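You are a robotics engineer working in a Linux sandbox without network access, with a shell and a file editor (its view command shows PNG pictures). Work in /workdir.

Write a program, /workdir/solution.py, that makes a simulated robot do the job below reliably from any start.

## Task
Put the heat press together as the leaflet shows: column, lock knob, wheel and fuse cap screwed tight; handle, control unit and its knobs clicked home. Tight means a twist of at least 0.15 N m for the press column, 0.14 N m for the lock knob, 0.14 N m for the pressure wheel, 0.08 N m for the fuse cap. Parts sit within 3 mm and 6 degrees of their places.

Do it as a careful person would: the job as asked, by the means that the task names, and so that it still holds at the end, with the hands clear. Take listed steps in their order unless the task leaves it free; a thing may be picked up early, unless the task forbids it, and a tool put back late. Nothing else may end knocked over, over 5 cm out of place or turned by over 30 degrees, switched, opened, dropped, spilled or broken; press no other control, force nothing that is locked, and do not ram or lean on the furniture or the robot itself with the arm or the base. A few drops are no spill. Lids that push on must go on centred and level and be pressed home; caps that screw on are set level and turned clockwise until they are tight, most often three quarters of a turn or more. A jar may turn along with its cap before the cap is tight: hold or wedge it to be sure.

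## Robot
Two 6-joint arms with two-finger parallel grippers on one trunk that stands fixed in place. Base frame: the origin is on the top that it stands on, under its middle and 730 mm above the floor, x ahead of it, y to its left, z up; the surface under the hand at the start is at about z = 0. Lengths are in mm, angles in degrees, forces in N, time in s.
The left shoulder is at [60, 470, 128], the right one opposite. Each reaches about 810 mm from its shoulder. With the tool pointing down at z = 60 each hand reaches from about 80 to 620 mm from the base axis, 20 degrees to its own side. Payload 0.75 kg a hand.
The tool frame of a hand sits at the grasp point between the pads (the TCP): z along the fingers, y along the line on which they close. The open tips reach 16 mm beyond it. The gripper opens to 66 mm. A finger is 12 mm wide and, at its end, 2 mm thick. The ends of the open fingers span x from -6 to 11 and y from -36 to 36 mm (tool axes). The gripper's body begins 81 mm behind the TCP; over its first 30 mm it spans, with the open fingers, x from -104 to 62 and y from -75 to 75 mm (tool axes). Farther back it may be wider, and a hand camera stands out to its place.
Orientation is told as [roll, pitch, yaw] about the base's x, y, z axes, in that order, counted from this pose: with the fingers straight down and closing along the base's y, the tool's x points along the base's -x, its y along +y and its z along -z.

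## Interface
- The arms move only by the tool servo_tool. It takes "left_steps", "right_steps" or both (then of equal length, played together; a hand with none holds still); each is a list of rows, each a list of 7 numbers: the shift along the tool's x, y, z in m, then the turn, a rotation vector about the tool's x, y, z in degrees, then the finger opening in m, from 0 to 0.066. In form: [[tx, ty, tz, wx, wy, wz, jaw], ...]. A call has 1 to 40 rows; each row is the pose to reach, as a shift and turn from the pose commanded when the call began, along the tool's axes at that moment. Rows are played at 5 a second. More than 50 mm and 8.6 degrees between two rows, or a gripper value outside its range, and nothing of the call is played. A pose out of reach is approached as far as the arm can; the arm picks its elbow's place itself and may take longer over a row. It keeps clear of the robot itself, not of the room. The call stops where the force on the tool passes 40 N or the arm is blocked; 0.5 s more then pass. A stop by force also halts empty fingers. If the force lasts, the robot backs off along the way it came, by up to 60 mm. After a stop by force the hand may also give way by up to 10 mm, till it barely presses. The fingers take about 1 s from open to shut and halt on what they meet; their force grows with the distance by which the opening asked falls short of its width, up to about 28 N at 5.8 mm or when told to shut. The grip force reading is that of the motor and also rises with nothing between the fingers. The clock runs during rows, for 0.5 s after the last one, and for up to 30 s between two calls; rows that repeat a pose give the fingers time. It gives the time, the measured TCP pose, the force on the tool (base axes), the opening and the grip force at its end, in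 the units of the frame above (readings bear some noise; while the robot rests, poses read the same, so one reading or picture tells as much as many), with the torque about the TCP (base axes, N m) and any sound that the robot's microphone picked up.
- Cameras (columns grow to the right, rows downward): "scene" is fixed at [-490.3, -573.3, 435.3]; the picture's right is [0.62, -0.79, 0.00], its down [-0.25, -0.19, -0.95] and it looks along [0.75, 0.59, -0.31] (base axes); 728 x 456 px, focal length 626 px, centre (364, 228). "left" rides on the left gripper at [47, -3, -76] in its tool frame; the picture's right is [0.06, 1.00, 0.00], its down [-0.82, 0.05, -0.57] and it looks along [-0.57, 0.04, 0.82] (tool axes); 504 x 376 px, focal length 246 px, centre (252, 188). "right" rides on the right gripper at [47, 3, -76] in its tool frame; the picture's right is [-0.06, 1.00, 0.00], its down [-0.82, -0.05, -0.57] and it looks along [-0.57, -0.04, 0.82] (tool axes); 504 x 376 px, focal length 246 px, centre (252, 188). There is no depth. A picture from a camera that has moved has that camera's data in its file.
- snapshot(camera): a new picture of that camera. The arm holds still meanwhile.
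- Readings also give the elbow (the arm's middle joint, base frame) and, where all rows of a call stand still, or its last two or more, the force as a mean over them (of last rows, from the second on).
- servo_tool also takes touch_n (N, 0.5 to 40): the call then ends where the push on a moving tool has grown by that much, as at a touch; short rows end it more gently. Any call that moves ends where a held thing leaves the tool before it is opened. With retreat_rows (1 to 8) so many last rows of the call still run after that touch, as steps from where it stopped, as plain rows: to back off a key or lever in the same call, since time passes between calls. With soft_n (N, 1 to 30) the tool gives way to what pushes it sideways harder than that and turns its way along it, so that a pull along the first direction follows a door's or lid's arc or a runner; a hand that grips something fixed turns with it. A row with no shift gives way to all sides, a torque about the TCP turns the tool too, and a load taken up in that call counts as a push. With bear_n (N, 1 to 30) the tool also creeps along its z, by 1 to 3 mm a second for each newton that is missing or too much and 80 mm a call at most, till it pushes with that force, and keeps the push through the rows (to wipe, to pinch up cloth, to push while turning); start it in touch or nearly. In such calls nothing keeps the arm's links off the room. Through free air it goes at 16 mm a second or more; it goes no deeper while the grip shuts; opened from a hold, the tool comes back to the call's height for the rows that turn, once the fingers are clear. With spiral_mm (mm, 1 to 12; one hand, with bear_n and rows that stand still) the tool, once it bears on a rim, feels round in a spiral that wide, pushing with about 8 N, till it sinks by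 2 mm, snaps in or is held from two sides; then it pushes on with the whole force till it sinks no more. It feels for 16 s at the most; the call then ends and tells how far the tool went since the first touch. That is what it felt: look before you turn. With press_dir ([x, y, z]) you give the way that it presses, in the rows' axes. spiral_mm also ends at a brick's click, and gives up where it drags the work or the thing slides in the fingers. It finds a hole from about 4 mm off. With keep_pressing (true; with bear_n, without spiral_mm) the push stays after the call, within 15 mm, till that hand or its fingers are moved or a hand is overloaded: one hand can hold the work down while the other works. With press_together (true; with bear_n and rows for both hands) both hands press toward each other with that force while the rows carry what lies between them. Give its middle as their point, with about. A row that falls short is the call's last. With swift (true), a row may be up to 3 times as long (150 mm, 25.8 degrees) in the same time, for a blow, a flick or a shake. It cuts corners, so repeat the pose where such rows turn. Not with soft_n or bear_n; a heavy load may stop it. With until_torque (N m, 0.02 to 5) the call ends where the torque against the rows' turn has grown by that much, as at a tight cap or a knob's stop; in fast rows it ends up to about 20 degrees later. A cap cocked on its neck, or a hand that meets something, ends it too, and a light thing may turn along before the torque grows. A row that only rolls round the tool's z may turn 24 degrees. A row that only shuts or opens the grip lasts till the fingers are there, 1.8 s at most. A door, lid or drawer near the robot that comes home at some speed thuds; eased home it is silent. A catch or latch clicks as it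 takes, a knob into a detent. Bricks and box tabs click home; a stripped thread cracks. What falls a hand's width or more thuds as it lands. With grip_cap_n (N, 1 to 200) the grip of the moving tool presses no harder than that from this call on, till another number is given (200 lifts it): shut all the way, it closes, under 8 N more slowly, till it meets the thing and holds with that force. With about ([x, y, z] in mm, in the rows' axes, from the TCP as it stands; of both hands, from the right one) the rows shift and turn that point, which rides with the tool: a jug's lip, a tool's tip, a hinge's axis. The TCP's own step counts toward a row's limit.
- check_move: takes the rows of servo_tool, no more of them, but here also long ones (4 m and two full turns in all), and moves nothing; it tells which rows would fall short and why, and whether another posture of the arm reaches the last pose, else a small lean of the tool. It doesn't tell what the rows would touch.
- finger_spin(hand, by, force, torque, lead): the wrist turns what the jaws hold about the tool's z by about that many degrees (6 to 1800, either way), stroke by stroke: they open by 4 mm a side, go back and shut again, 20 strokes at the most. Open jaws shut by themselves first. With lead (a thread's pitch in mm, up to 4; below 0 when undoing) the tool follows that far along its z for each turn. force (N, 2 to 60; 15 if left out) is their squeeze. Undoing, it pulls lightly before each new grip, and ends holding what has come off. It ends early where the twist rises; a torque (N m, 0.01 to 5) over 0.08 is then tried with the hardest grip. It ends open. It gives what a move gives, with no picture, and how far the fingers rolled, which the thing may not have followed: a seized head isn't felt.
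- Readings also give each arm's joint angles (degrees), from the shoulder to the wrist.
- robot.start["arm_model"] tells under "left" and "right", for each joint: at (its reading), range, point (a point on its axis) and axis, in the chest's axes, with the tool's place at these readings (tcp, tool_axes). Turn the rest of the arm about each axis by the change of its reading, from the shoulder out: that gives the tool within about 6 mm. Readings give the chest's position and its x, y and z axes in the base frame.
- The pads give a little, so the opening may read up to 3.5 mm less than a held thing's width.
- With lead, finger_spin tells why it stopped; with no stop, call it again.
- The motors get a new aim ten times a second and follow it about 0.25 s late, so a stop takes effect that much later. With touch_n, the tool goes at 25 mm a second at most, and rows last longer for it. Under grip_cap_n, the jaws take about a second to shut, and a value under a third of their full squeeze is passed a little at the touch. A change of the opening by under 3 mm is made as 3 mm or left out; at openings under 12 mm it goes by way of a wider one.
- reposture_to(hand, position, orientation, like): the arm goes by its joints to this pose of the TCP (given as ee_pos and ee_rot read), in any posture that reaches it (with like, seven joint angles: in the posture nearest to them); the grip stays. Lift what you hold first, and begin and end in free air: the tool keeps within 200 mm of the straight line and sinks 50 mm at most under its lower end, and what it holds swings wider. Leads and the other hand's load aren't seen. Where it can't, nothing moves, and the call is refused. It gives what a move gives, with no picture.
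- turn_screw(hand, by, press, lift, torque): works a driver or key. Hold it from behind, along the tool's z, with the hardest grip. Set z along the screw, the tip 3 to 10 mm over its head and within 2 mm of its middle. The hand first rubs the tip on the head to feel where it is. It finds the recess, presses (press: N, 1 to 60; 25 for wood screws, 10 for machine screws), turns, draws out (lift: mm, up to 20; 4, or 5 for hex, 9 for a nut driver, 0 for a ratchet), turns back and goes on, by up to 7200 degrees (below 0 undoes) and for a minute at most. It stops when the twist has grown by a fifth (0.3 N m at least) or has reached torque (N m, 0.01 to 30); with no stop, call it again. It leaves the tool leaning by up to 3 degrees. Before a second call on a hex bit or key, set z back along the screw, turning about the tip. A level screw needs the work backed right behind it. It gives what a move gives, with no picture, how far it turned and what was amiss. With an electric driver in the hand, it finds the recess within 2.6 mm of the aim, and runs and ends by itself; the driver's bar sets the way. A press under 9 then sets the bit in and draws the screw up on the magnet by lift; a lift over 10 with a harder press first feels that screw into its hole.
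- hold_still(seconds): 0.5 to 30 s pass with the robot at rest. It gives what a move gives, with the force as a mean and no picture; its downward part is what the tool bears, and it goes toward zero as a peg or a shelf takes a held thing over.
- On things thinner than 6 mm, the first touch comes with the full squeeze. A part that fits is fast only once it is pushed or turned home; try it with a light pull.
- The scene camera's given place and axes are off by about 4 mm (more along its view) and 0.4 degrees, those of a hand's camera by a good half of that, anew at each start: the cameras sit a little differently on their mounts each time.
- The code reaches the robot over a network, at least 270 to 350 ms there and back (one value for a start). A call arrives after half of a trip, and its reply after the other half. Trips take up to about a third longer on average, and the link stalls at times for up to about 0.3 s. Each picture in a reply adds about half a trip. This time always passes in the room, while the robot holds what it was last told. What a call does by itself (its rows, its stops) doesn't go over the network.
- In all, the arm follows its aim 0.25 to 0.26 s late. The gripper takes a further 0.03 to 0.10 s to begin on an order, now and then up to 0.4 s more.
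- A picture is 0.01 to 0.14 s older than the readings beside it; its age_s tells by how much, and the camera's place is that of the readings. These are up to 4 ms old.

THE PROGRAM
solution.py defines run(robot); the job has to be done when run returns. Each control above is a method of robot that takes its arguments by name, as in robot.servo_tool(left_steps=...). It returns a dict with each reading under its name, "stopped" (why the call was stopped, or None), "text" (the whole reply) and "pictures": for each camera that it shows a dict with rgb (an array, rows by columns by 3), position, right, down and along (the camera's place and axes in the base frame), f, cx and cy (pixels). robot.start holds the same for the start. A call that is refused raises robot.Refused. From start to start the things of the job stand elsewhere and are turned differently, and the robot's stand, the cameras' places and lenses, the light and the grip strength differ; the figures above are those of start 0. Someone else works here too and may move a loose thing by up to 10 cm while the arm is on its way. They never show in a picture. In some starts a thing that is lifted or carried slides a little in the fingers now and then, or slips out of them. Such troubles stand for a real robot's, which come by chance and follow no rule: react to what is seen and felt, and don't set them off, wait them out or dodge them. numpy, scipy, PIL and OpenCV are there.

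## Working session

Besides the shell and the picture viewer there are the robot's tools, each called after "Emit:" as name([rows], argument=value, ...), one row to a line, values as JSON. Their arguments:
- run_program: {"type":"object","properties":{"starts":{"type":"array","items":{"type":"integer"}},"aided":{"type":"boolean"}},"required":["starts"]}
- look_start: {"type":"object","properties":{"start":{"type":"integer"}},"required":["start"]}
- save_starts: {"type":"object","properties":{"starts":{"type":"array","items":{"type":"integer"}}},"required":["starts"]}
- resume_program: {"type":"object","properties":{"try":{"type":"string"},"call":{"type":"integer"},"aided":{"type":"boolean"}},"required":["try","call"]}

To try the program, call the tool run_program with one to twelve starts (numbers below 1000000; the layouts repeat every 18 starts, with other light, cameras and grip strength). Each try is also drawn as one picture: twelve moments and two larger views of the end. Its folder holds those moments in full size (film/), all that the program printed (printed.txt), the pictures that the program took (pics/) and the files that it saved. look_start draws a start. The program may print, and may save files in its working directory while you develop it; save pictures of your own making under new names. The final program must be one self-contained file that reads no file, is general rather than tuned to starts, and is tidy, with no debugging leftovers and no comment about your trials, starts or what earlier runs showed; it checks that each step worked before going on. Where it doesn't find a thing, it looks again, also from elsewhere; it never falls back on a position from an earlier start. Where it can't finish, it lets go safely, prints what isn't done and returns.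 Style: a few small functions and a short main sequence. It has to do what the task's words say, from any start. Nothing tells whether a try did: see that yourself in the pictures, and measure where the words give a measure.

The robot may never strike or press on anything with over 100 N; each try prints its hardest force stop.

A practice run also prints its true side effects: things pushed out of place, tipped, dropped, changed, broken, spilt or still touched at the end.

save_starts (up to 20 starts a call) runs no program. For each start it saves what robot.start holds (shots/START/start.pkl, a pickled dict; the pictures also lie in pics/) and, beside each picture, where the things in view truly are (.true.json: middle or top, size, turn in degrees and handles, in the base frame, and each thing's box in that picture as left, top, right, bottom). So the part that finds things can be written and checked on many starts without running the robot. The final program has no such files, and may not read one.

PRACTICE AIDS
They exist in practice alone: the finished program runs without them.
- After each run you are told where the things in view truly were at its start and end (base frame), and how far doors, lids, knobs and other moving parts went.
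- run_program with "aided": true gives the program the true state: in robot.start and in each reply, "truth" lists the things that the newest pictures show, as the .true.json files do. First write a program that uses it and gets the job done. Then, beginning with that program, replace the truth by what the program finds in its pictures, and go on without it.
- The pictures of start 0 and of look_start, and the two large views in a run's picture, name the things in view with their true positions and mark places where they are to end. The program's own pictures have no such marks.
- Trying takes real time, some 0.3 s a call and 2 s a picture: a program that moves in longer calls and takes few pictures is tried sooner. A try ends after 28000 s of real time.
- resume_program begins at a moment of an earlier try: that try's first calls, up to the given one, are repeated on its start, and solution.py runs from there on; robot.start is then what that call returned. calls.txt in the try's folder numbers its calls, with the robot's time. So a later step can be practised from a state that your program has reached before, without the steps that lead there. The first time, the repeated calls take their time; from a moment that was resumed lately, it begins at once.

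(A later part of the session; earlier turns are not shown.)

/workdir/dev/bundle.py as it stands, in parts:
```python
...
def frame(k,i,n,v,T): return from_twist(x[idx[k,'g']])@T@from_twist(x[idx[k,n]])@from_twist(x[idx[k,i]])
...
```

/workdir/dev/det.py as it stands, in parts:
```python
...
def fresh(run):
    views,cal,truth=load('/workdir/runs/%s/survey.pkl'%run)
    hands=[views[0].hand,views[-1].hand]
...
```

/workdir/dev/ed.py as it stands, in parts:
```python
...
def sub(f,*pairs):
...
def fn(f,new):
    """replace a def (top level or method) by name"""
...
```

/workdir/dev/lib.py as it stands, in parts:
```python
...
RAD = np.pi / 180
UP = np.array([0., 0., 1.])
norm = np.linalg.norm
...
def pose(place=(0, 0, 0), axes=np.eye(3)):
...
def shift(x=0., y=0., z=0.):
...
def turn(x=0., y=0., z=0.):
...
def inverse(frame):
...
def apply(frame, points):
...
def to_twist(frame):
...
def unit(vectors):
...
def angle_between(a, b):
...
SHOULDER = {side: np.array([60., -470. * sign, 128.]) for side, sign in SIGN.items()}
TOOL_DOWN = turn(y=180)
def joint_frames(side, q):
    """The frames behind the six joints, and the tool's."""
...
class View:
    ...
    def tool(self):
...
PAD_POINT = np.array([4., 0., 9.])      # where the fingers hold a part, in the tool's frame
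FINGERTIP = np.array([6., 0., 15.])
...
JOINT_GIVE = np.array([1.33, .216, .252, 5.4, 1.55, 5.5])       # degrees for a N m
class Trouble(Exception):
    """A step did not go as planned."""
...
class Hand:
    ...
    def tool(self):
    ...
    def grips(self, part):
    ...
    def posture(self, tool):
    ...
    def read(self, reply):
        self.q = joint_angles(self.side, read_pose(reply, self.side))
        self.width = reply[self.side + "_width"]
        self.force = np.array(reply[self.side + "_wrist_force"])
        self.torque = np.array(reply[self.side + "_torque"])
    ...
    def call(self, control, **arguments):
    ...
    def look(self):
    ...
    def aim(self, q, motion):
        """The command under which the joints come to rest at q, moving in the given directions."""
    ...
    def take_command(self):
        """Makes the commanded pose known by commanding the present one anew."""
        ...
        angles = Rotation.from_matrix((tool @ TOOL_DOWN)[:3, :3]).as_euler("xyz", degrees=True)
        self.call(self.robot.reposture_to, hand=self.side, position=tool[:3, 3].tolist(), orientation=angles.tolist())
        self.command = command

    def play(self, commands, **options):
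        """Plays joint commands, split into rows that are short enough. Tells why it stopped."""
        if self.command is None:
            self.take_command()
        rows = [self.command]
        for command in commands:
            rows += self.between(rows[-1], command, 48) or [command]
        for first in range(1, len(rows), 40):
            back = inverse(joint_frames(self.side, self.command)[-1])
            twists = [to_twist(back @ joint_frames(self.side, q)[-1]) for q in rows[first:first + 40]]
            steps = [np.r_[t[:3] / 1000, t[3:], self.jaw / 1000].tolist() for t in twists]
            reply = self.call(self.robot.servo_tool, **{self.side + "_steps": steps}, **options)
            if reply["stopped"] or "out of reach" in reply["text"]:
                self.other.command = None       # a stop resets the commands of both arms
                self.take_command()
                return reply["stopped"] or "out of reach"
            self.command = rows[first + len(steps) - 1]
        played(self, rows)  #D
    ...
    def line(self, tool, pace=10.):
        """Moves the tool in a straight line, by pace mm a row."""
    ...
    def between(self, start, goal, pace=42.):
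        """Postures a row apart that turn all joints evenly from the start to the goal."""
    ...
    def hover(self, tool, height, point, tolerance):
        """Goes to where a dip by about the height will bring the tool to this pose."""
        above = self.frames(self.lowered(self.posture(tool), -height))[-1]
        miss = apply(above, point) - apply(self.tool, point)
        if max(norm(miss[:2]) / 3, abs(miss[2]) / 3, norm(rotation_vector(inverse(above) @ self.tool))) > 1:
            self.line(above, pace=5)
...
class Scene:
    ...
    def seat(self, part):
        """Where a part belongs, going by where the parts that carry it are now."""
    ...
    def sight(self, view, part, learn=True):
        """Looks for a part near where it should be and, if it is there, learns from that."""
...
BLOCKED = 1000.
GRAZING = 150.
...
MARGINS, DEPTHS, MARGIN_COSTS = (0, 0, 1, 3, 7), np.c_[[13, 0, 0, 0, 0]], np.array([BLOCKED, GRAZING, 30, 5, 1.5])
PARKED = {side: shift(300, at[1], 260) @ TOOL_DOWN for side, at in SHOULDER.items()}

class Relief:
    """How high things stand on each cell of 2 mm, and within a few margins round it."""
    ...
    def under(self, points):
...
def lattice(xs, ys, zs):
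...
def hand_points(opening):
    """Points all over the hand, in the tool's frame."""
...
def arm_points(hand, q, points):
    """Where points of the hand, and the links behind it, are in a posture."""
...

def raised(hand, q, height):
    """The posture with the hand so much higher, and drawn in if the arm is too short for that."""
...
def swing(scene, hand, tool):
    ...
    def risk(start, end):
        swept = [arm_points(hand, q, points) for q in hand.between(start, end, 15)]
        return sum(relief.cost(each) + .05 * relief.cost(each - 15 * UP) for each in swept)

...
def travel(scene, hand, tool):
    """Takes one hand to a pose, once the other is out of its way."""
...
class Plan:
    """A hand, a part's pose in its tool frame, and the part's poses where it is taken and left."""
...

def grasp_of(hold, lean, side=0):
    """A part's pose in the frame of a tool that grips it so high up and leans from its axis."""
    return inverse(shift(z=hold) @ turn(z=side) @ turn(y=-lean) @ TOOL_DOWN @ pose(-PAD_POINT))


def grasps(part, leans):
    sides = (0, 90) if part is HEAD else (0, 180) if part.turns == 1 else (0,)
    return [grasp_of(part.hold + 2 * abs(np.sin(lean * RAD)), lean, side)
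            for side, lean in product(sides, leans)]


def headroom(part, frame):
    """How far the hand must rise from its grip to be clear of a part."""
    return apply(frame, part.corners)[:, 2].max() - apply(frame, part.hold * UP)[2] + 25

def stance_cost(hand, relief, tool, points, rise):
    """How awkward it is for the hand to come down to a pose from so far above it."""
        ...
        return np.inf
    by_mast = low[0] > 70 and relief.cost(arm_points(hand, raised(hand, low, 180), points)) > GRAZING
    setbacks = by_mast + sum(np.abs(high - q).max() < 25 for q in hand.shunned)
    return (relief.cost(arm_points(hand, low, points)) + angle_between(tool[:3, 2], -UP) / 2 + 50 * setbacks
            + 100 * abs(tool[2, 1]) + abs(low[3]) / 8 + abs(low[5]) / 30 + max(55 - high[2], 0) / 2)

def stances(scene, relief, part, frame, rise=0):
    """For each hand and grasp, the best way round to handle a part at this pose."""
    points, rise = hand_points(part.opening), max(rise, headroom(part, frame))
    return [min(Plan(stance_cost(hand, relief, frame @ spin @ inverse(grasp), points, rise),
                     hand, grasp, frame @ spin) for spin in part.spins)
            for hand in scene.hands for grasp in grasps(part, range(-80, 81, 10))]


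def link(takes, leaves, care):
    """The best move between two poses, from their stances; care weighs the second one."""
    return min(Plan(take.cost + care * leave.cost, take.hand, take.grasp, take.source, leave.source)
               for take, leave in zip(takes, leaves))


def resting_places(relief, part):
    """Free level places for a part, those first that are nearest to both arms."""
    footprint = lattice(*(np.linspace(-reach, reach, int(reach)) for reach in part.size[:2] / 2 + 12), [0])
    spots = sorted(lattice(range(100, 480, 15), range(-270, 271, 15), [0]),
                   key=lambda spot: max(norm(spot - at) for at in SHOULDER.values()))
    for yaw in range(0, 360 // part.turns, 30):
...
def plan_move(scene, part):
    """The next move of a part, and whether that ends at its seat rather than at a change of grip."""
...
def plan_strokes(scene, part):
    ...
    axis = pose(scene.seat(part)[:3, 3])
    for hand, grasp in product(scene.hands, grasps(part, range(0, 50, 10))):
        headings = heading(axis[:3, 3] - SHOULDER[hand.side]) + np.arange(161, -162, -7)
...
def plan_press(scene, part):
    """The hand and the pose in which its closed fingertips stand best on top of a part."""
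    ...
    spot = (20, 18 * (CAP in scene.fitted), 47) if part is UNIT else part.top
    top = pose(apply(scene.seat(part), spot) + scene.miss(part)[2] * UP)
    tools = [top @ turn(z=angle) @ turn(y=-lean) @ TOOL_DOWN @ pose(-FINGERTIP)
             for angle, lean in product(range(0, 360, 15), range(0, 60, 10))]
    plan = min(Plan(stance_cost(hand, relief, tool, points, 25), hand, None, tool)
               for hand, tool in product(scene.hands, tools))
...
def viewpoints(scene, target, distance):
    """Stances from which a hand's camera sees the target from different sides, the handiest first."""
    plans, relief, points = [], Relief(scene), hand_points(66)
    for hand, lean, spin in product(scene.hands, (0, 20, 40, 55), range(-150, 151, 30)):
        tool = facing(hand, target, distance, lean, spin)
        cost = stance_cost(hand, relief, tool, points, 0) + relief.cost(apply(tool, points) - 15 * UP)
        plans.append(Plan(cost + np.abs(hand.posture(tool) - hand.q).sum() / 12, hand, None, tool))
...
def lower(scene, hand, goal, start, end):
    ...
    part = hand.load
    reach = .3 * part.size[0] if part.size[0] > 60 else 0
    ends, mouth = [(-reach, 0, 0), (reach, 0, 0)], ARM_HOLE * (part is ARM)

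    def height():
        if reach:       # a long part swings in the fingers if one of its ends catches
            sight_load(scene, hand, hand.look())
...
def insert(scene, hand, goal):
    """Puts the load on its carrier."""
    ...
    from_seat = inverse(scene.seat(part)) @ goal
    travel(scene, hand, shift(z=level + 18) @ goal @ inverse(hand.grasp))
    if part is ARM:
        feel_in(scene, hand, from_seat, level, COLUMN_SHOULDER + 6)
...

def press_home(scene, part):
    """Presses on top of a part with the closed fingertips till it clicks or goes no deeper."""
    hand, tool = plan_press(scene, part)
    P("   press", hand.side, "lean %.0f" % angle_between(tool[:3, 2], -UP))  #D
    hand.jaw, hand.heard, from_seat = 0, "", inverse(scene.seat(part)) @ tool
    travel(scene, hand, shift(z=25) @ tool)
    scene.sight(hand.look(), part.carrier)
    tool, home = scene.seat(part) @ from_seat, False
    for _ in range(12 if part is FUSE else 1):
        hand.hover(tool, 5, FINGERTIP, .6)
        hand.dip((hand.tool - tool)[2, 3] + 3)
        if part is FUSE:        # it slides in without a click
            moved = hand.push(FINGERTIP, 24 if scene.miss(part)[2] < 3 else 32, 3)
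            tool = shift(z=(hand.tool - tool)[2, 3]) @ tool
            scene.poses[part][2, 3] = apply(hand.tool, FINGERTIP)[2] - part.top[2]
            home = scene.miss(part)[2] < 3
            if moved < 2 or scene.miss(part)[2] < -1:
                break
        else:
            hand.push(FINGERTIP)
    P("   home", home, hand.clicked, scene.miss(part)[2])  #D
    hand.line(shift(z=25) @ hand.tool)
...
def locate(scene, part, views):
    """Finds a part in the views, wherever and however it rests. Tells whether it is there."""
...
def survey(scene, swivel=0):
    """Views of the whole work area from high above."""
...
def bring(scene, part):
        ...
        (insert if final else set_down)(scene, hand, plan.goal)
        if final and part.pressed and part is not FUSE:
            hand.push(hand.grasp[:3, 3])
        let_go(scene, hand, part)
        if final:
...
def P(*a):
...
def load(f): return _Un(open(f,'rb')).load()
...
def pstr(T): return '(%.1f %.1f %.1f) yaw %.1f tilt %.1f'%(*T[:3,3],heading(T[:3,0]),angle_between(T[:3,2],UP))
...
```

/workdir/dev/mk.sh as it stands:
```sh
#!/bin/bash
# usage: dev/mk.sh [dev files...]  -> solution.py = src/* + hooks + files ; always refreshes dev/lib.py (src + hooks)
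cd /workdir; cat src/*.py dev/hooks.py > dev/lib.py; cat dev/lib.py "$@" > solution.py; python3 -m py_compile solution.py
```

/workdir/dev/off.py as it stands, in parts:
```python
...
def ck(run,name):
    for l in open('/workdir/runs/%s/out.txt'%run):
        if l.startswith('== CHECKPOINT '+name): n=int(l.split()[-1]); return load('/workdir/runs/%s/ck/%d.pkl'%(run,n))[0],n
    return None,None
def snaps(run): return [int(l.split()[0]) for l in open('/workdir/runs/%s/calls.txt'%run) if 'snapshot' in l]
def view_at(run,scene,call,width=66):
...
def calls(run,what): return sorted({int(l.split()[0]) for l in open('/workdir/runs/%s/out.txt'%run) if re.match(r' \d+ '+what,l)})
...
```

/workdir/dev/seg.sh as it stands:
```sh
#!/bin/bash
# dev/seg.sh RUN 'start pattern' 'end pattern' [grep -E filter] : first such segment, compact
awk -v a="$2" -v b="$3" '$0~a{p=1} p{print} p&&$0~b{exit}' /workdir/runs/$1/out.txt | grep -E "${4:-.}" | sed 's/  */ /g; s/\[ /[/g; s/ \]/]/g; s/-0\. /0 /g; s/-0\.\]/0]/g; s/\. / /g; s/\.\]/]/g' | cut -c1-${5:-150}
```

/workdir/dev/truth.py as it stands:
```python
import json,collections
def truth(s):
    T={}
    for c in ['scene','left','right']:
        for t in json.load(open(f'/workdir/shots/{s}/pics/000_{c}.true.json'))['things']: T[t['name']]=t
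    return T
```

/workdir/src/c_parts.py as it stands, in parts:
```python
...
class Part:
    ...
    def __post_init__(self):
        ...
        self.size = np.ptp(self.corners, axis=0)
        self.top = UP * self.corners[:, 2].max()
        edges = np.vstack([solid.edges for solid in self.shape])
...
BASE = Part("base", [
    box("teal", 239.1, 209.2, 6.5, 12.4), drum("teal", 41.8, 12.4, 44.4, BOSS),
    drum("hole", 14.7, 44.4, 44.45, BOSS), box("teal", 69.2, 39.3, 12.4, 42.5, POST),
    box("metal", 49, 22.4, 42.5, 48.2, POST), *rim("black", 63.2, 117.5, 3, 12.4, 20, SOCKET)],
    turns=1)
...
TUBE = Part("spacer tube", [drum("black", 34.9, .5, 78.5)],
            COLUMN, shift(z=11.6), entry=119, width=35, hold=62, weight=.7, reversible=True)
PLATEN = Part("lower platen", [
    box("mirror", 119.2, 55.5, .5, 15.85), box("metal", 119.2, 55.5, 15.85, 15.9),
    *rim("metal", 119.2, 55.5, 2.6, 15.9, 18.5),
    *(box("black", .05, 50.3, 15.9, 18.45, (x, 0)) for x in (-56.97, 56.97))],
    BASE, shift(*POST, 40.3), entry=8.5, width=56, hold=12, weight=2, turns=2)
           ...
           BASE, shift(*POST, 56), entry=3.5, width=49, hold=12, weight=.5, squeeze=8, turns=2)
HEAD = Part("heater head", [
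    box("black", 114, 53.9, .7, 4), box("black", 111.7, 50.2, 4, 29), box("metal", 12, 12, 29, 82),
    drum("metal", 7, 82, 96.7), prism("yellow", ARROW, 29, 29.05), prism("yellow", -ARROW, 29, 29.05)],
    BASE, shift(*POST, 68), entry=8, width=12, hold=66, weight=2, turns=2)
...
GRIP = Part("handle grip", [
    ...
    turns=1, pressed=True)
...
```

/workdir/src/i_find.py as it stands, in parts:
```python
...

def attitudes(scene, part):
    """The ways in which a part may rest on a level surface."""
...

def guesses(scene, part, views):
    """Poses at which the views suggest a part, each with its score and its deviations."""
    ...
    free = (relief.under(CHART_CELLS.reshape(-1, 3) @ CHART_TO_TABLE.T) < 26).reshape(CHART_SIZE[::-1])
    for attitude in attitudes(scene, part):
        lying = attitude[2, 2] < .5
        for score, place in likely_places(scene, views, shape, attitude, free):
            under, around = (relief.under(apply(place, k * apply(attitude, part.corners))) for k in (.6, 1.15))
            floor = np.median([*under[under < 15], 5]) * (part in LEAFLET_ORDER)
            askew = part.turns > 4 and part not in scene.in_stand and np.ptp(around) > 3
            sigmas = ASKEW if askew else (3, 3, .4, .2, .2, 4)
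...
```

```bash
cd /workdir && python3 - <<'E'
import sys; sys.path.insert(0,'dev')
from ed import *
sub('e','''        self.width = reply[self.side + "_width"]
''','''        self.width, self.angles = reply[self.side + "_width"], list(reply[self.side + "_joint angles"])
''','''position=tool[:3, 3].tolist(), orientation=angles.tolist())
        self.command = command
''','''position=tool[:3, 3].tolist(),
                  orientation=angles.tolist(), like=self.angles)
        self.command = command

    def steps(self, rows, jaw):
        """Joint commands as the robot takes them: as steps of the tool from the last command."""
        back = inverse(joint_frames(self.side, self.command)[-1])
        twists = [to_twist(back @ joint_frames(self.side, q)[-1]) for q in rows]
        return {self.side + "_steps": [np.r_[t[:3] / 1000, t[3:], jaw / 1000].tolist() for t in twists]}

    def allows(self, tools, jaw):
        """Whether the robot would let the hand go to these poses, near as they are to its own body."""
        if self.command is None:
            self.take_command()
        rows = [self.posture(tool) for tool in tools]
        rows = self.between(self.command, rows[0], 150) + rows[1:]
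        return "fall short" not in self.robot.check_move(**self.steps(rows, jaw))["text"]
''','''            back = inverse(joint_frames(self.side, self.command)[-1])
            twists = [to_twist(back @ joint_frames(self.side, q)[-1]) for q in rows[first:first + 40]]
            steps = [np.r_[t[:3] / 1000, t[3:], self.jaw / 1000].tolist() for t in twists]
            reply = self.call(self.robot.servo_tool, **{self.side + "_steps": steps}, **options)
''','''            batch = rows[first:first + 40]
            reply = self.call(self.robot.servo_tool, **self.steps(batch, self.jaw), **options)
''','self.command = rows[first + len(steps) - 1]','self.command = batch[-1]',
'''        """Goes to where a dip by about the height will bring the tool to this pose."""
''','''        """Goes to where a dip by about the height will bring the tool to this pose."""
        with suppress(Trouble):     # the commanded pose drifts a little from call to call
            self.take_command()
''')
fn('e','''
    def push(self, point, bottom, most=32):
        """Presses a point of the tool straight down, as hard as it takes, till it snaps or is at the bottom."""
        start, force = self.tool, -4 * UP
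        miss = apply(start, point) - bottom
        while miss[2] > 0 and -force[2] <= most and not self.clicked:
            q = self.posture(pose(bottom + miss[2] * UP - apply(start, point)) @ start)
            levers = self.levers(q, point)
            give = JOINT_GIVE[:, None] * levers / RAD / 1000
            goal = self.aim(q, -give[:, 2].round(3)) + give @ force
            if self.play([*np.linspace(self.command, goal, 4)[1:], goal, goal]):
                break
            before, miss = miss[2], apply(self.tool, point) - bottom
            P("   push", force, self.force, miss)  #D
            aside = .85 * force[:2] - .6 * np.linalg.solve((levers.T @ give)[:2, :2], miss[:2])
            force = np.r_[np.clip(aside, -4, 4), force[2] - 3 * (before - miss[2] < .7)]
        self.play(np.linspace(self.command, self.aim(self.q, 0), 5)[1:])
''')
E
python3 - <<'E'
import pickle
d=pickle.load(open('/workdir/shots/0/start.pkl','rb')); print([k for k in d if 'joint' in k], type(d['left_joint angles']) if 'left_joint angles' in d else None)
E
dev/seg.sh 034_start35 'CHECKPOINT pressure' 'at grasp' 'lock|TROUBLE' 130 | head -24
```

```text
['left_joint angles', 'right_joint angles'] <class 'list'>
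 565 locate lock knob: 0.63 s1.04 q0.61 (166 -174) U0 | 0.25 s0.66 q0.39 (164 -174) L0 | 0.25 s0.66 q0.38 (164 -174) L180
 565 see lock knob q0.78 n59 d[2.4 0.4 -1 0 0 -0.2] err [-8 -4.5 -2.5] tilt 16/0.0
 565 see lock knob q0.57 n60 d[0.1 -0.1 1.3 0 0 0] err [-7.9 -4.4 -2.5] tilt 16/0.0
##### lock knob right cost 77 lean 40 True
 567 see lock knob q0.47 n77 d[-0.6 0 1.2 0 0 0.1] err [-7.9 -4.4 -2.5] tilt 16/0.0
!!!!! TROUBLE 567 the lock knob is not where it was
 574 locate lock knob: 0.62 s1.05 q0.59 (166 -174) U0 | 0.23 s0.64 q0.36 (164 -174) L-169 | 0.21 s0.35 q0.59 (168 -173) U-0
 574 see lock knob q0.72 n60 d[2.1 0.4 -0.7 0 0 -0.2] err [-8.3 -4.6 -2.5] tilt 16/0.0
 574 see lock knob q0.56 n61 d[-0.1 -0.1 1.5 0 0 0] err [-8.3 -4.5 -2.4] tilt 16/0.0
##### lock knob right cost 77 lean 40 True
 576 see lock knob q0.47 n75 d[-0.3 0.6 1.1 0 0 0.1] err [-8.3 -4.5 -2.4] tilt 16/0.0
!!!!! TROUBLE 576 the lock knob is not where it was
 583 locate lock knob: 0.59 s1.04 q0.57 (166 -174) U0 | 0.26 s0.63 q0.42 (164 -174) L-169 | 0.21 s0.35 q0.59 (168 -173) U-0
 583 see lock knob q0.75 n60 d[1.9 0.4 -0.8 0 0 -0.1] err [-8.6 -4.6 -2.5] tilt 16/0.0
 583 see lock knob q0.59 n60 d[-0.1 0 0.8 0 0 0.3] err [-8.6 -4.5 -2.5] tilt 16/0.0
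##### lock knob right cost 77 lean 40 True
 585 see lock knob q0.44 n78 d[-0.5 0.1 1.2 0 0 0.1] err [-8.6 -4.5 -2.5] tilt 16/0.0
!!!!! TROUBLE 585 the lock knob is not where it was
 592 locate lock knob: 0.63 s1.08 q0.58 (166 -174) U0 | 0.22 s0.62 q0.35 (164 -174) L-169 | 0.20 s0.35 q0.58 (167 -174) U0
 592 see lock knob q0.74 n60 d[1.6 0.4 -1 0 0 0.4] err [-8.9 -4.6 -2.5] tilt 16/0.0
 592 see lock knob q0.55 n61 d[-0.1 0 1.4 0 0 0] err [-8.9 -4.5 -2.4] tilt 16/0.0
##### lock knob right cost 77 lean 40 True
 594 see lock knob q0.49 n76 d[-0.3 0.1 1.1 0 0 0.2] err [-8.9 -4.5 -2.4] tilt 16/0.0
!!!!! TROUBLE 594 the lock knob is not where it was
```

```bash
cd /workdir
grep -c "def allows" src/e_hand.py; o=runs/034_start35/o; python3 dev/mont.py $o/0565_see_knob.jpg $o/0567_see_knob.jpg -c 2 --crop 230,60,530,330 -s 2
```

```text
1
```

View /workdir/view/m.png

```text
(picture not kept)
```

```bash
cd /workdir && python3 - <<'E'
import sys; sys.path.insert(0,'dev')
from ed import *
sub('i','''            under, around = (relief.under(apply(place, k * apply(attitude, part.corners))) for k in (.6, 1.15))''',
'''            under, *around = (relief.under(apply(place, k * apply(attitude, part.corners))) for k in (.6, 1.1, 1.3, 1.5))''')
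# crowding and the robot's own check
sub('g','''def raised(hand, q, height):''','''def crowding(points):
    """How far points reach into the space that the robot may keep free round its feet and its mast."""
    return max(((radius - norm(points[:, :2] - at, axis=1)) * (points[:, 2] < height)).max(initial=0)
               for at, radius, height in OWN_SPACE)


def raised(hand, q, height):''',
'''PARKED = {''','''OWN_SPACE = [(at[:2], 118, 155) for at in SHOULDER.values()] + [(np.zeros(2), 85, 900)]
PARKED = {''',
'''        return sum(relief.cost(each) + .05 * relief.cost(each - 15 * UP) for each in swept)''',
'''        return sum(relief.cost(each) + .05 * relief.cost(each - 15 * UP) + crowding(each) for each in swept)''',
'''    by_mast = low[0] > 70''','''    body = arm_points(hand, low, points)
    by_mast = low[0] > 70''',
'''    return (relief.cost(arm_points(hand, low, points)) + angle''','''    return (relief.cost(body) + crowding(body) + angle''',
'''def grasp_of(hold, lean, side=0):
    """A part's pose in the frame of a tool that grips it so high up and leans from its axis."""
    return inverse(shift(z=hold) @ turn(z=side) @ turn(y=-lean) @ TOOL_DOWN @ pose(-PAD_POINT))


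''','')
fn('g','''
def grasps(part, leans):
    """A part's poses in the frame of a tool that leans from its axis, each with how far off its middle that grips."""
    sides = (0, 90) if part is HEAD else (0, 180) if part.turns == 1 else (0,)
    offsets = (0, -25, 25) if part.long and part is not HEAD else (0,)
    return [(inverse(shift(offset, 0, part.hold + 2 * abs(np.sin(lean * RAD))) @ turn(z=side) @ turn(y=-lean)
                     @ TOOL_DOWN @ pose(-PAD_POINT)), abs(offset))
            for offset, side, lean in product(offsets, sides, leans)]
''')
fn('g','''
def stances(scene, relief, part, frame, rise=0):
    """For each hand and grasp, the best way round to handle a part at this pose."""
    points, rise = hand_points(part.opening), max(rise, headroom(part, frame))

    def allowed(plan):
        tool = plan.source @ inverse(plan.grasp)
        nearest = min((at - tool[:2, 3] for at, _, _ in OWN_SPACE), key=norm)
        tools = [shift(*5 * unit(nearest), z) @ tool for z in (rise, rise / 2, -3)]
        return not crowding(apply(tool, points)) or plan.hand.allows(tools, part.opening)

    def best(hand, grasp, offset):
        plans = sorted(Plan(stance_cost(hand, relief, frame @ spin @ inverse(grasp), points, rise) + 6 * offset,
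                            hand, grasp, frame @ spin) for spin in part.spins)
        return next((plan for plan in plans[:4] if plan.cost < BLOCKED and allowed(plan)),
                    Plan(np.inf, hand, grasp, frame))

    return [best(hand, *each) for hand in scene.hands for each in grasps(part, range(-130, 131, 10))]
''')
fn('g','''
def resting_places(relief, part, frame):
    """Free level places for a part, upright or lying as it does, that are nearest to both arms."""
    spots = sorted(lattice(range(100, 480, 15), range(-270, 271, 15), [0]),
                   key=lambda spot: max(norm(spot - at) for at in SHOULDER.values()) + max(170 - norm(spot), 0))
    rests = [(np.eye(4), yaw) for yaw in range(0, 360 // part.turns, 30)]
    if frame[2, 2] < .5:
        lying = max(attitudes(part), key=lambda attitude: attitude[2, :3] @ frame[2, :3])
        rests += [(lying, yaw) for yaw in range(0, 360, 60)]
    for attitude, yaw in rests:
        reaches, taken = np.ptp(apply(attitude, part.corners), axis=0)[:2] / 2 + 12, []
        footprint = lattice(*(np.linspace(-reach, reach, int(reach)) for reach in reaches), [0])
        for spot in spots:
            if len(taken) < 4 and all(norm(spot - other) > 70 for other in taken):
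                ground = relief.under(apply(pose(spot) @ turn(z=yaw), footprint))
                if np.ptp(ground) < 1 and ground[0] < 15:
                    taken.append(spot)
                    yield pose(spot + ground[0] * UP) @ turn(z=yaw) @ attitude
''')
sub('g','resting_places(relief, part):\n            rests','resting_places(relief, part, scene.poses[part]):\n            rests',
'''def resting_places(''','''def attitudes(part):
    """The ways in which a part may rest on a level surface, upright first."""
    sides = [turn(y=90)] if part.turns > 4 else [turn(x=90), turn(x=-90)][:3 - part.turns]
    lying = [side @ pose(-part.top / 2) for side in sides]
    return [np.eye(4)] + [shift(z=-apply(each, part.corners)[:, 2].min()) @ each for each in lying]


def resting_places(''',
'for hand, grasp in product(scene.hands, grasps(part, range(0, 50, 10))):','for hand, (grasp, _) in product(scene.hands, grasps(part, range(0, 50, 10))):',
'''(0, 20, 40, 55), range(-150, 151, 30)):''','''(-40, -20, 0, 20, 40, 55), range(-150, 151, 30)):''',
'''        cost = stance_cost(hand, relief, tool, points, 0) + relief.cost(apply(tool, points) - 15 * UP)''',
'''        sunk = apply(tool, points) - 15 * UP
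        cost = stance_cost(hand, relief, tool, points, 0) + relief.cost(sunk) + 10 * crowding(sunk)''')
s=open('src/i_find.py').read(); a=s.index('def attitudes'); b=s.index('def guesses'); open('src/i_find.py','w').write(s[:a]+s[b:])
sub('i','''    for attitude in attitudes(scene, part):
''','''    loose = part in LEAFLET_ORDER and part not in scene.in_stand
    for attitude in attitudes(part)[:3 if loose else 1]:
''','askew = part.turns > 4 and part not in scene.in_stand and','askew = part.turns > 4 and loose and')
sub('c','''        self.top = UP''','''        self.long = self.size[0] > 60
        self.top = UP''')
sub('h','''    reach = .3 * part.size[0] if part.size[0] > 60 else 0
''','''    reach = .3 * part.size[0] * part.long
''','        if reach:       # a long','        if part.long:       # a long',
'''    travel(scene, hand, shift(z=level + 18) @ goal @ inverse(hand.grasp))
''','''    for angle in (60, -60) if part in (PLATEN, UNIT) else ():       # held square, these hide the base
        askance = shift(z=level + 50) @ goal @ turn(z=angle) @ inverse(hand.grasp)
        if stance_cost(hand, Relief(scene), askance, hand_points(hand.width), 0) < GRAZING:
            travel(scene, hand, askance)
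            scene.sight(hand.look(), BASE)
    travel(scene, hand, shift(z=level + 18) @ scene.seat(part) @ from_seat @ inverse(hand.grasp))
''')
fn('h','''
def press_home(scene, part):
    """Presses on top of a part with the closed fingertips till it clicks or, if it is the fuse, is flush."""
    hand, tool = plan_press(scene, part)
    P("   press", hand.side, "lean %.0f" % angle_between(tool[:3, 2], -UP))  #D
    hand.jaw, hand.heard, from_seat = 0, "", inverse(scene.seat(part)) @ tool
    travel(scene, hand, shift(z=part.rest + 25) @ tool)
    scene.sight(hand.look(), part.carrier)
    tool = scene.seat(part) @ from_seat
    for most in (32, 7) if part is FUSE else (32,):     # a light second touch shows that the tips didn't slip off
        hand.hover(shift(z=part.rest) @ tool, 5, FINGERTIP, .6)
        hand.push(FINGERTIP, apply(tool, FINGERTIP) - (1 if part is FUSE else 4) * UP, most)
    P("   home", hand.clicked, (hand.tool - tool)[2, 3])  #D
    home = (hand.tool - tool)[2, 3] < 2.5 if part is FUSE else hand.clicked
    hand.line(shift(z=25) @ hand.tool)
    if not home:
        hand.shunned.append(hand.q)
        raise Trouble(f"the {part.name} does not go home")
    scene.poses[part][2, 3] = scene.seat(part)[2, 3]
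    scene.fast.add(part)
''')
sub('g','pose(apply(scene.seat(part), spot) + scene.miss(part)[2] * UP)','pose(apply(scene.seat(part), spot))',
'stance_cost(hand, relief, tool, points, 25), hand, None, tool)','stance_cost(hand, relief, tool, points, part.rest + 25), hand, None, tool)')
sub('j','''        if final and part.pressed and part is not FUSE:
            hand.push(hand.grasp[:3, 3])
''','''        if final and part.pressed:      # the fuse only as far as the fingers can follow it
            held = part.hold * UP
            hand.push(apply(hand.grasp, held), apply(scene.seat(part), held + (10 if part is FUSE else -4) * UP))
''')
E
dev/mk.sh dev/e12.py; cat dev/plantab.py | head -30
```

```text
import sys; sys.path.insert(0,'/workdir/dev')
from lib import *
import lib, pickle, time
from truth import truth
class Rb: Refused=Exception
def true_scene(s):
    r=Rb(); r.start=pickle.load(open('/workdir/shots/%d/start.pkl'%s,'rb')); r,scene=begin(r); tr=r.truth=truth(s)
    for p in PARTS:
        T=truepose(p)
        if T is not None: scene.put(p,T,(3,3,.3,.2,.2,2))
    for p,n in zip(TRAYS,('platen tray','control tray')):
        if n in tr: t=tr[n]; scene.put(p,shift(*t['centre'][:2])@turn(z=t['yaw']+90),(3,3,.3,.2,.2,2))
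    scene.fixtures.append((LEAFLET,shift(y=scene.poses[BASE][1,3])))
    return scene
if __name__=='__main__':
  print('  ',*['%-8s'%p.name.split()[-1] for p in LEAFLET_ORDER])
  for s in map(int,sys.argv[1:]):
    scene=true_scene(s); t0=time.time(); out=[]; st=[]
    for p in LEAFLET_ORDER:
        goal=scene.poses[p.carrier]@p.seat
        if p in scene.poses:
            try:
                pl,fin=plan_move(scene,p); lean=round(angle_between(pl.grasp[:3,2],-UP))
                out.append('%s%2d%s%-4.0f'%(pl.hand.side[0],lean,':' if fin else '>',pl.cost))
            except Trouble: out.append('  XXX   ')
        else: out.append('   -    ')
        scene.in_stand.discard(p); scene.poses[p]=goal
        if p.twist:
            try: h,g,run=plan_strokes(scene,p); st.append('%d/%d'%(len(run)*7,round(angle_between(g[:3,2],-UP))))
            except Trouble: st.append('XXX')
```

```bash
cd /workdir && cat >> dev/off.py <<'E'
Hand.allows=lambda s,tools,jaw: (ORACLE.append(1),max(crowding(apply(t,hand_points(jaw))) for t in tools)<15)[1]
ORACLE=[]
E
sed -i 's/^from truth import truth/from truth import truth\nimport off; lib.P=lambda *a:None/' dev/plantab.py; cat > /tmp/b.py <<'E'
import sys; sys.path.insert(0,'/workdir/dev')
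from off import *
import time
for run,part in (('034_start21',PLATEN),('034_start29',PLATEN),('034_start19',GRIP),('034_start23',TUBE),('034_start18',SPRING),('034_start35',LOCK)):
    S=snaps(run); L=[c for c in calls(run,'locate '+part.name) if c>60] or [ck(run,'heater head')[1]]
    c=L[-1] if run.endswith('21') else L[0]
    sc=load('runs/%s/ck/%d.pkl'%(run,c-1))[0]
    vs,_,tr=load('runs/%s/survey.pkl'%run)
    for v in vs: v.hand=sc.hands[v.hand.side=='right']
    locate(sc,TRAYS[1],vs)
    if part is not SPRING: locate(sc,part,[view_at(run,sc,k) for k in S[S.index(c)-1:S.index(c)+1]])
    t=time.time(); ORACLE.clear()
    try:
        pl,fin=plan_move(sc,part); r='%s cost %.0f lean %.0f x %.0f %s'%(pl.hand.side,pl.cost,angle_between(pl.grasp[:3,2],-UP),apply(inverse(pl.grasp),PAD_POINT)[0],fin or pstr(pl.goal))
    except Trouble as e: r=str(e)
    print(run,part.name,pstr(sc.poses[part]),r,'oracle',len(ORACLE),'%.0fs'%(time.time()-t),'views',len(list(viewpoints(sc,apply(sc.poses[part],part.top/2),125+.6*norm(part.size)))))
E
python3 /tmp/b.py & python3 dev/plantab.py 0 1 2 3 4 5 6 7 8 9 10 11 12 13 14 15 16 17 > /tmp/pt.txt; wait; cat /tmp/pt.txt
```

```text
   column   tube     platen   pad      head     spring   arm      wheel    knob     rod      grip     unit     fuse     knob     knob     cap     
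 0 l 0:0    l 0:22   l40:82   l 0:10   l 0:1    l20:56   l 0:4    r10:35   l 0:1    r30:55   r50:88   r 0>97   r40:86   r30:73   r20:48      -     329/0 329/0 329/0 238/0 13s
 1 l 0:5    l10:34   l40:95   l 0:7    l 0:4    l 0:16   l 0:7    l50:82   l40:69   r50:102  l50:96   r40:83   r30:52      -     l10:25   r30:57   329/0 329/0 329/0 329/10 7s
 2 l 0:0    l 0:25   l10:30   l 0:10   l10:20   l10:36   l 0:3    r 0:18   r30:67   r20:41   r50:86   r 0>95      -     r20:65   r20:40      -     329/0 329/0 329/0 231/0 14s
 3 l 0:0    l 0:13   l 0:7    l 0:7    l 0:4    l 0:15   l 0:6    l40:72   l50:91   r60:103    XXX    r10:47   r20:34      -     r10:25   r20:38   329/0 329/0 329/0 273/0 12s
 4 l20:31   l40:102  l30:71   l 0:5    l 0:3    l 0:16   l 0:22   r50:101  l20:35   r50:87   r60:94   r20:54   r10:22      -     l20:40   r10:25   119/20 329/0 119/20 329/10 7s
 5 l20:33   l30:73   l10:25   l 0:4    l 0:7    l 0:22   l10:36   l30:53   r 0:9    r20:40   r50:85   r10:24   r 0:2    r10:22   r20:38      -     329/0 329/0 329/0 329/10 8s
 6 l 0:1    l 0:20   l 0:5    l 0:4    l 0:3    l30:66   l 0:6    l10:21   l50:103  r50:98   r60:101  r 0:40      -     r10:23   r 0:22   r10:36   329/0 329/0 329/0 266/0 7s
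 7 l20:41   l30:70   l10:28   l 0:9    l 0:2    l 0:16   l10:27   r30:65   r10:30   r30:49   r50:82   r 0:11   r 0:1    r 0:6    r10:22      -     119/10 329/0 147/20 329/10 8s
 8 l 0:12   l10:36   l40:78   l 0:7    l 0:3    l 0:16   l 0:6    l40:66   l20:37   r50:87   r60:103  r 0:25   r10:15   r 0:15   r 0:9       -     329/0 329/0 329/0 154/0 7s
 9 l 0:13      -     l10:25   l 0:6    l 0:4    l 0:17   l 0:7    l20:34      -     r40:85   r50:346  r 0:10   r10:16   r 0:9    r 0:16   r 0:21   329/0 329/0 329/0 231/10 11s
10 l10:17   l20:46   l10:33   l10:28   l20:49   l20:51   l20:59   l20:37   r10:27   r30:47   r50:85   r 0>87   r40:103  r 0>78   l30:68      -     189/10 133/30 175/10 329/10 16s
11 l 0:0    l 0:15   l30:65   l 0:20   l10:35   l20:49   l 0:13   r30:59   l20:46   r30:47   r60:112  r 0>105  r40:85   r20:69   r20:44      -     329/0 189/10 329/0 238/0 19s
12 l30:47   l30:74   l 0:4    l 0:6    l 0:21      -     l20:53   r20:51   r 0:0       -     r60:105  r 0:21   r 0:0    r 0:6    r10:23   r 0:7    329/0 140/0 329/0 329/10 7s
13 l 0:0    l 0:15   l20:54   l 0:8    l 0:10   l 0:26   l 0:5    r20:37      -     r30:61   r50:106  r 0>99   r40:78   r30:65   r20:38   r40:81   329/0 329/0 329/0 259/0 14s
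14 l 0:0    l 0:15   l10:31   l 0:15   l10:30   l10:45   l 0:9    r 0:9       -     r20:37   r50:96   r10:65   r20:54   r20:50   r10:82      -     329/0 329/0 329/0 238/0 7s
15 l30:49   l30:77   l 0:17   l 0:21   l20:40   l20:49   l40:98   r40:75   r20:45   r20:32   r50:90   r 0:18   r 0:1    r 0:7    r 0:7       -     119/20 329/0 133/30 329/10 6s
16 l30:47   l30:71   l 0:7    l 0:7    l 0:3    l 0:18   l10:30   r20:39   r40:77   r20:31   r50:89   r 0:22   r 0:1    r 0:6    r 0:7       -     329/0 329/0 329/0 329/10 8s
17 l 0:0    l20:52   l10:31   l 0:8    l10:20   l10:35   l 0:4    r20:38   l30:46   r30:58   r40:97   r 0>91   r 0>71   r40:97   r30:67      -     329/0 161/10 329/0 245/0 17sTraceback (most recent call last):
  File "/tmp/b.py", line 10, in <module>
    locate(sc,TRAYS[1],vs)
    ~~~~~~^^^^^^^^^^^^^^^^
  File "/workdir/dev/lib.py", line 1507, in locate
    options = [(merit(*guess), guess) for guess in options]
                ~~~~~^^^^^^^^
  File "/workdir/dev/lib.py", line 1495, in merit
    scene.put(part, frame, sigmas)
    ~~~~~~~~~^^^^^^^^^^^^^^^^^^^^^
  File "/workdir/dev/lib.py", line 783, in put
    self.covariance[self.slots[part]] = self.covariance[:, self.slots[part]] = 0
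                    ~~~~~~~~~~^^^^^^
KeyError: Part(name='tray', shape=[Solid(colour='pale', lower=array([[ 160.,  130.,    0.],
       [-160.,  130.,    0.],
       [-160., -130.,    0.],
       [ 160., -130.,    0.]]), upper=array([[ 160.,  130.,    5.],
       [-160.,  130.,    5.],
       [-160., -130.,    5.],
       [ 160., -130.,    5.]])), Solid(colour='white', lower=array([[-156.,  130.,    5.],
       [-160.,  130.,    5.],
       [-160., -130.,    5.],
       [-156., -130.,    5.]]), upper=array([[-156.,  130.,   22.],
       [-160.,  130.,   22.],
       [-160., -130.,   22.],
       [-156., -130.,   22.]])), Solid(colour='white', lower=array([[ 160., -126.,    5.],
       [-160., -126.,    5.],
       [-160., -130.,    5.],
       [ 160., -130.,    5.]]), upper=array([[ 160., -126.,   22.],
       [-160., -126.,   22.],
       [-160., -130.,   22.],
       [ 160., -130.,   22.]])), Solid(colour='white', lower=array([[ 160.,  130.,    5.],
       [ 156.,  130.,    5.],
       [ 156., -130.,    5.],
       [ 160., -130.,    5.]]), upper=array([[ 160.,  130.,   22.],
       [ 156.,  130.,   22.],
       [ 156., -130.,   22.],
       [ 160., -130.,   22.]])), Solid(colour='white', lower=array([[ 160.,  130.,    5.],
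       [-160.,  130.,    5.],
       [-160.,  126.,    5.],
       [ 160.,  126.,    5.]]), upper=array([[ 160.,  130.,   22.],
       [-160.,  130.,   22.],
       [-160.,  126.,   22.],
       [ 160.,  126.,   22.]]))], carrier=None, seat=None, entry=0.0, rest=0.0, width=0.0, hold=0.0, weight=0.0, squeeze=200.0, turns=2, reversible=False, pitch=0.0, twist=0.0, pressed=False, stand=())
```

```bash
cd /workdir && sed -i 's/for t in tools)<15/for t in tools)<26/' dev/off.py && sed -i 's/relief.cost(body) + crowding(body) + /relief.cost(body) + crowding(body) \/ 3 + /' src/g_plan.py && dev/mk.sh dev/e12.py && python3 - <<'E'
s=open('/tmp/b.py').read()
s=s.replace("    locate(sc,TRAYS[1],vs)\n","    sc.slots[TRAYS[1]]=sc.slots[TRAYS[0]]-6; locate(sc,TRAYS[1],vs)\n")
open('/tmp/b.py','w').write(s)
E
python3 /tmp/b.py 2>&1 | cut -c1-200 | tail -8 & python3 dev/plantab.py 0 1 3 8 9 > /tmp/pt.txt; wait; cat /tmp/pt.txt | cut -c1-110; cd dev; python3 -c "
from truth import truth
print([truth(s).get('handle grip',{}).get('centre',[0,0])[:2] for s in range(18)])"
```

```text
034_start21 lower platen (164.6 309.5 0.2) yaw 99.8 tilt 0.1 left cost 376 lean 0 x 25 (175.0 60.0 0.0) yaw -90.0 tilt 0.0 oracle 274 3s views 6
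034_start29 lower platen (212.6 405.1 6.1) yaw 88.6 tilt 0.1 left cost 315 lean 20 x 0 True oracle 379 4s views 4
034_start19 handle grip (92.8 -79.4 13.4) yaw 114.3 tilt 90.0 right cost 215 lean 120 x -0 (246.4 -94.8 18.6) yaw -123.4 tilt 90.0 oracle 312 5s views 0
034_start23 spacer tube (141.5 367.6 -3.0) yaw -0.0 tilt 0.1 left cost 69 lean 30 x 0 True oracle 31 1s views 4
034_start18 coil spring (66.6 322.3 -0.0) yaw 0.2 tilt 0.0 left cost 56 lean 20 x 0 True oracle 21 1s views 3
034_start35 lock knob (170.6 -174.0 -0.1) yaw -0.2 tilt 9.7 right cost 81 lean 40 x 0 True oracle 0 1s views 6
   column   tube     platen   pad      head     spring   arm      wheel    knob     rod      grip     unit    
 0 l 0:0    l 0:17   l20:50   l 0:10   l 0:1    l10:40   l 0:4    r10:33   l 0:1    r30:55   r50:88   r 0>97  
 1 l 0:5    l10:34   l20:45   l 0:7    l 0:4    l 0:16   l 0:7    l50:82   l40:69   r50:102  l50:93   r40:83  
 3 l 0:0    l 0:13   l 0:4    l 0:7    l 0:4    l 0:15   l 0:6    l40:72   l50:91   r60:103  l50:147  r10:47  
 8 l 0:12   l10:36   l20:46   l 0:7    l 0:3    l 0:16   l 0:6    l40:66   l20:37   r50:87   r60:103  r 0:25  
 9 l 0:13      -     l 0:8    l 0:6    l 0:4    l 0:17   l 0:7    l20:33      -     r40:85   r60:334  r 0:10  
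[[115.0, -136.0], [83.0, -60.0], [276.0, -322.0], [61.0, -74.0], [136.0, -46.0], [165.0, -360.0], [124.0, -290.0], [231.0, -272.0], [216.0, -100.0], [132.0, -354.0], [219.0, -244.0], [262.0, -166.0], [238.0, -366.0], [255.0, -177.0], [47.0, -214.0], [69.0, -225.0], [59.0, -258.0], [245.0, -299.0]]
```

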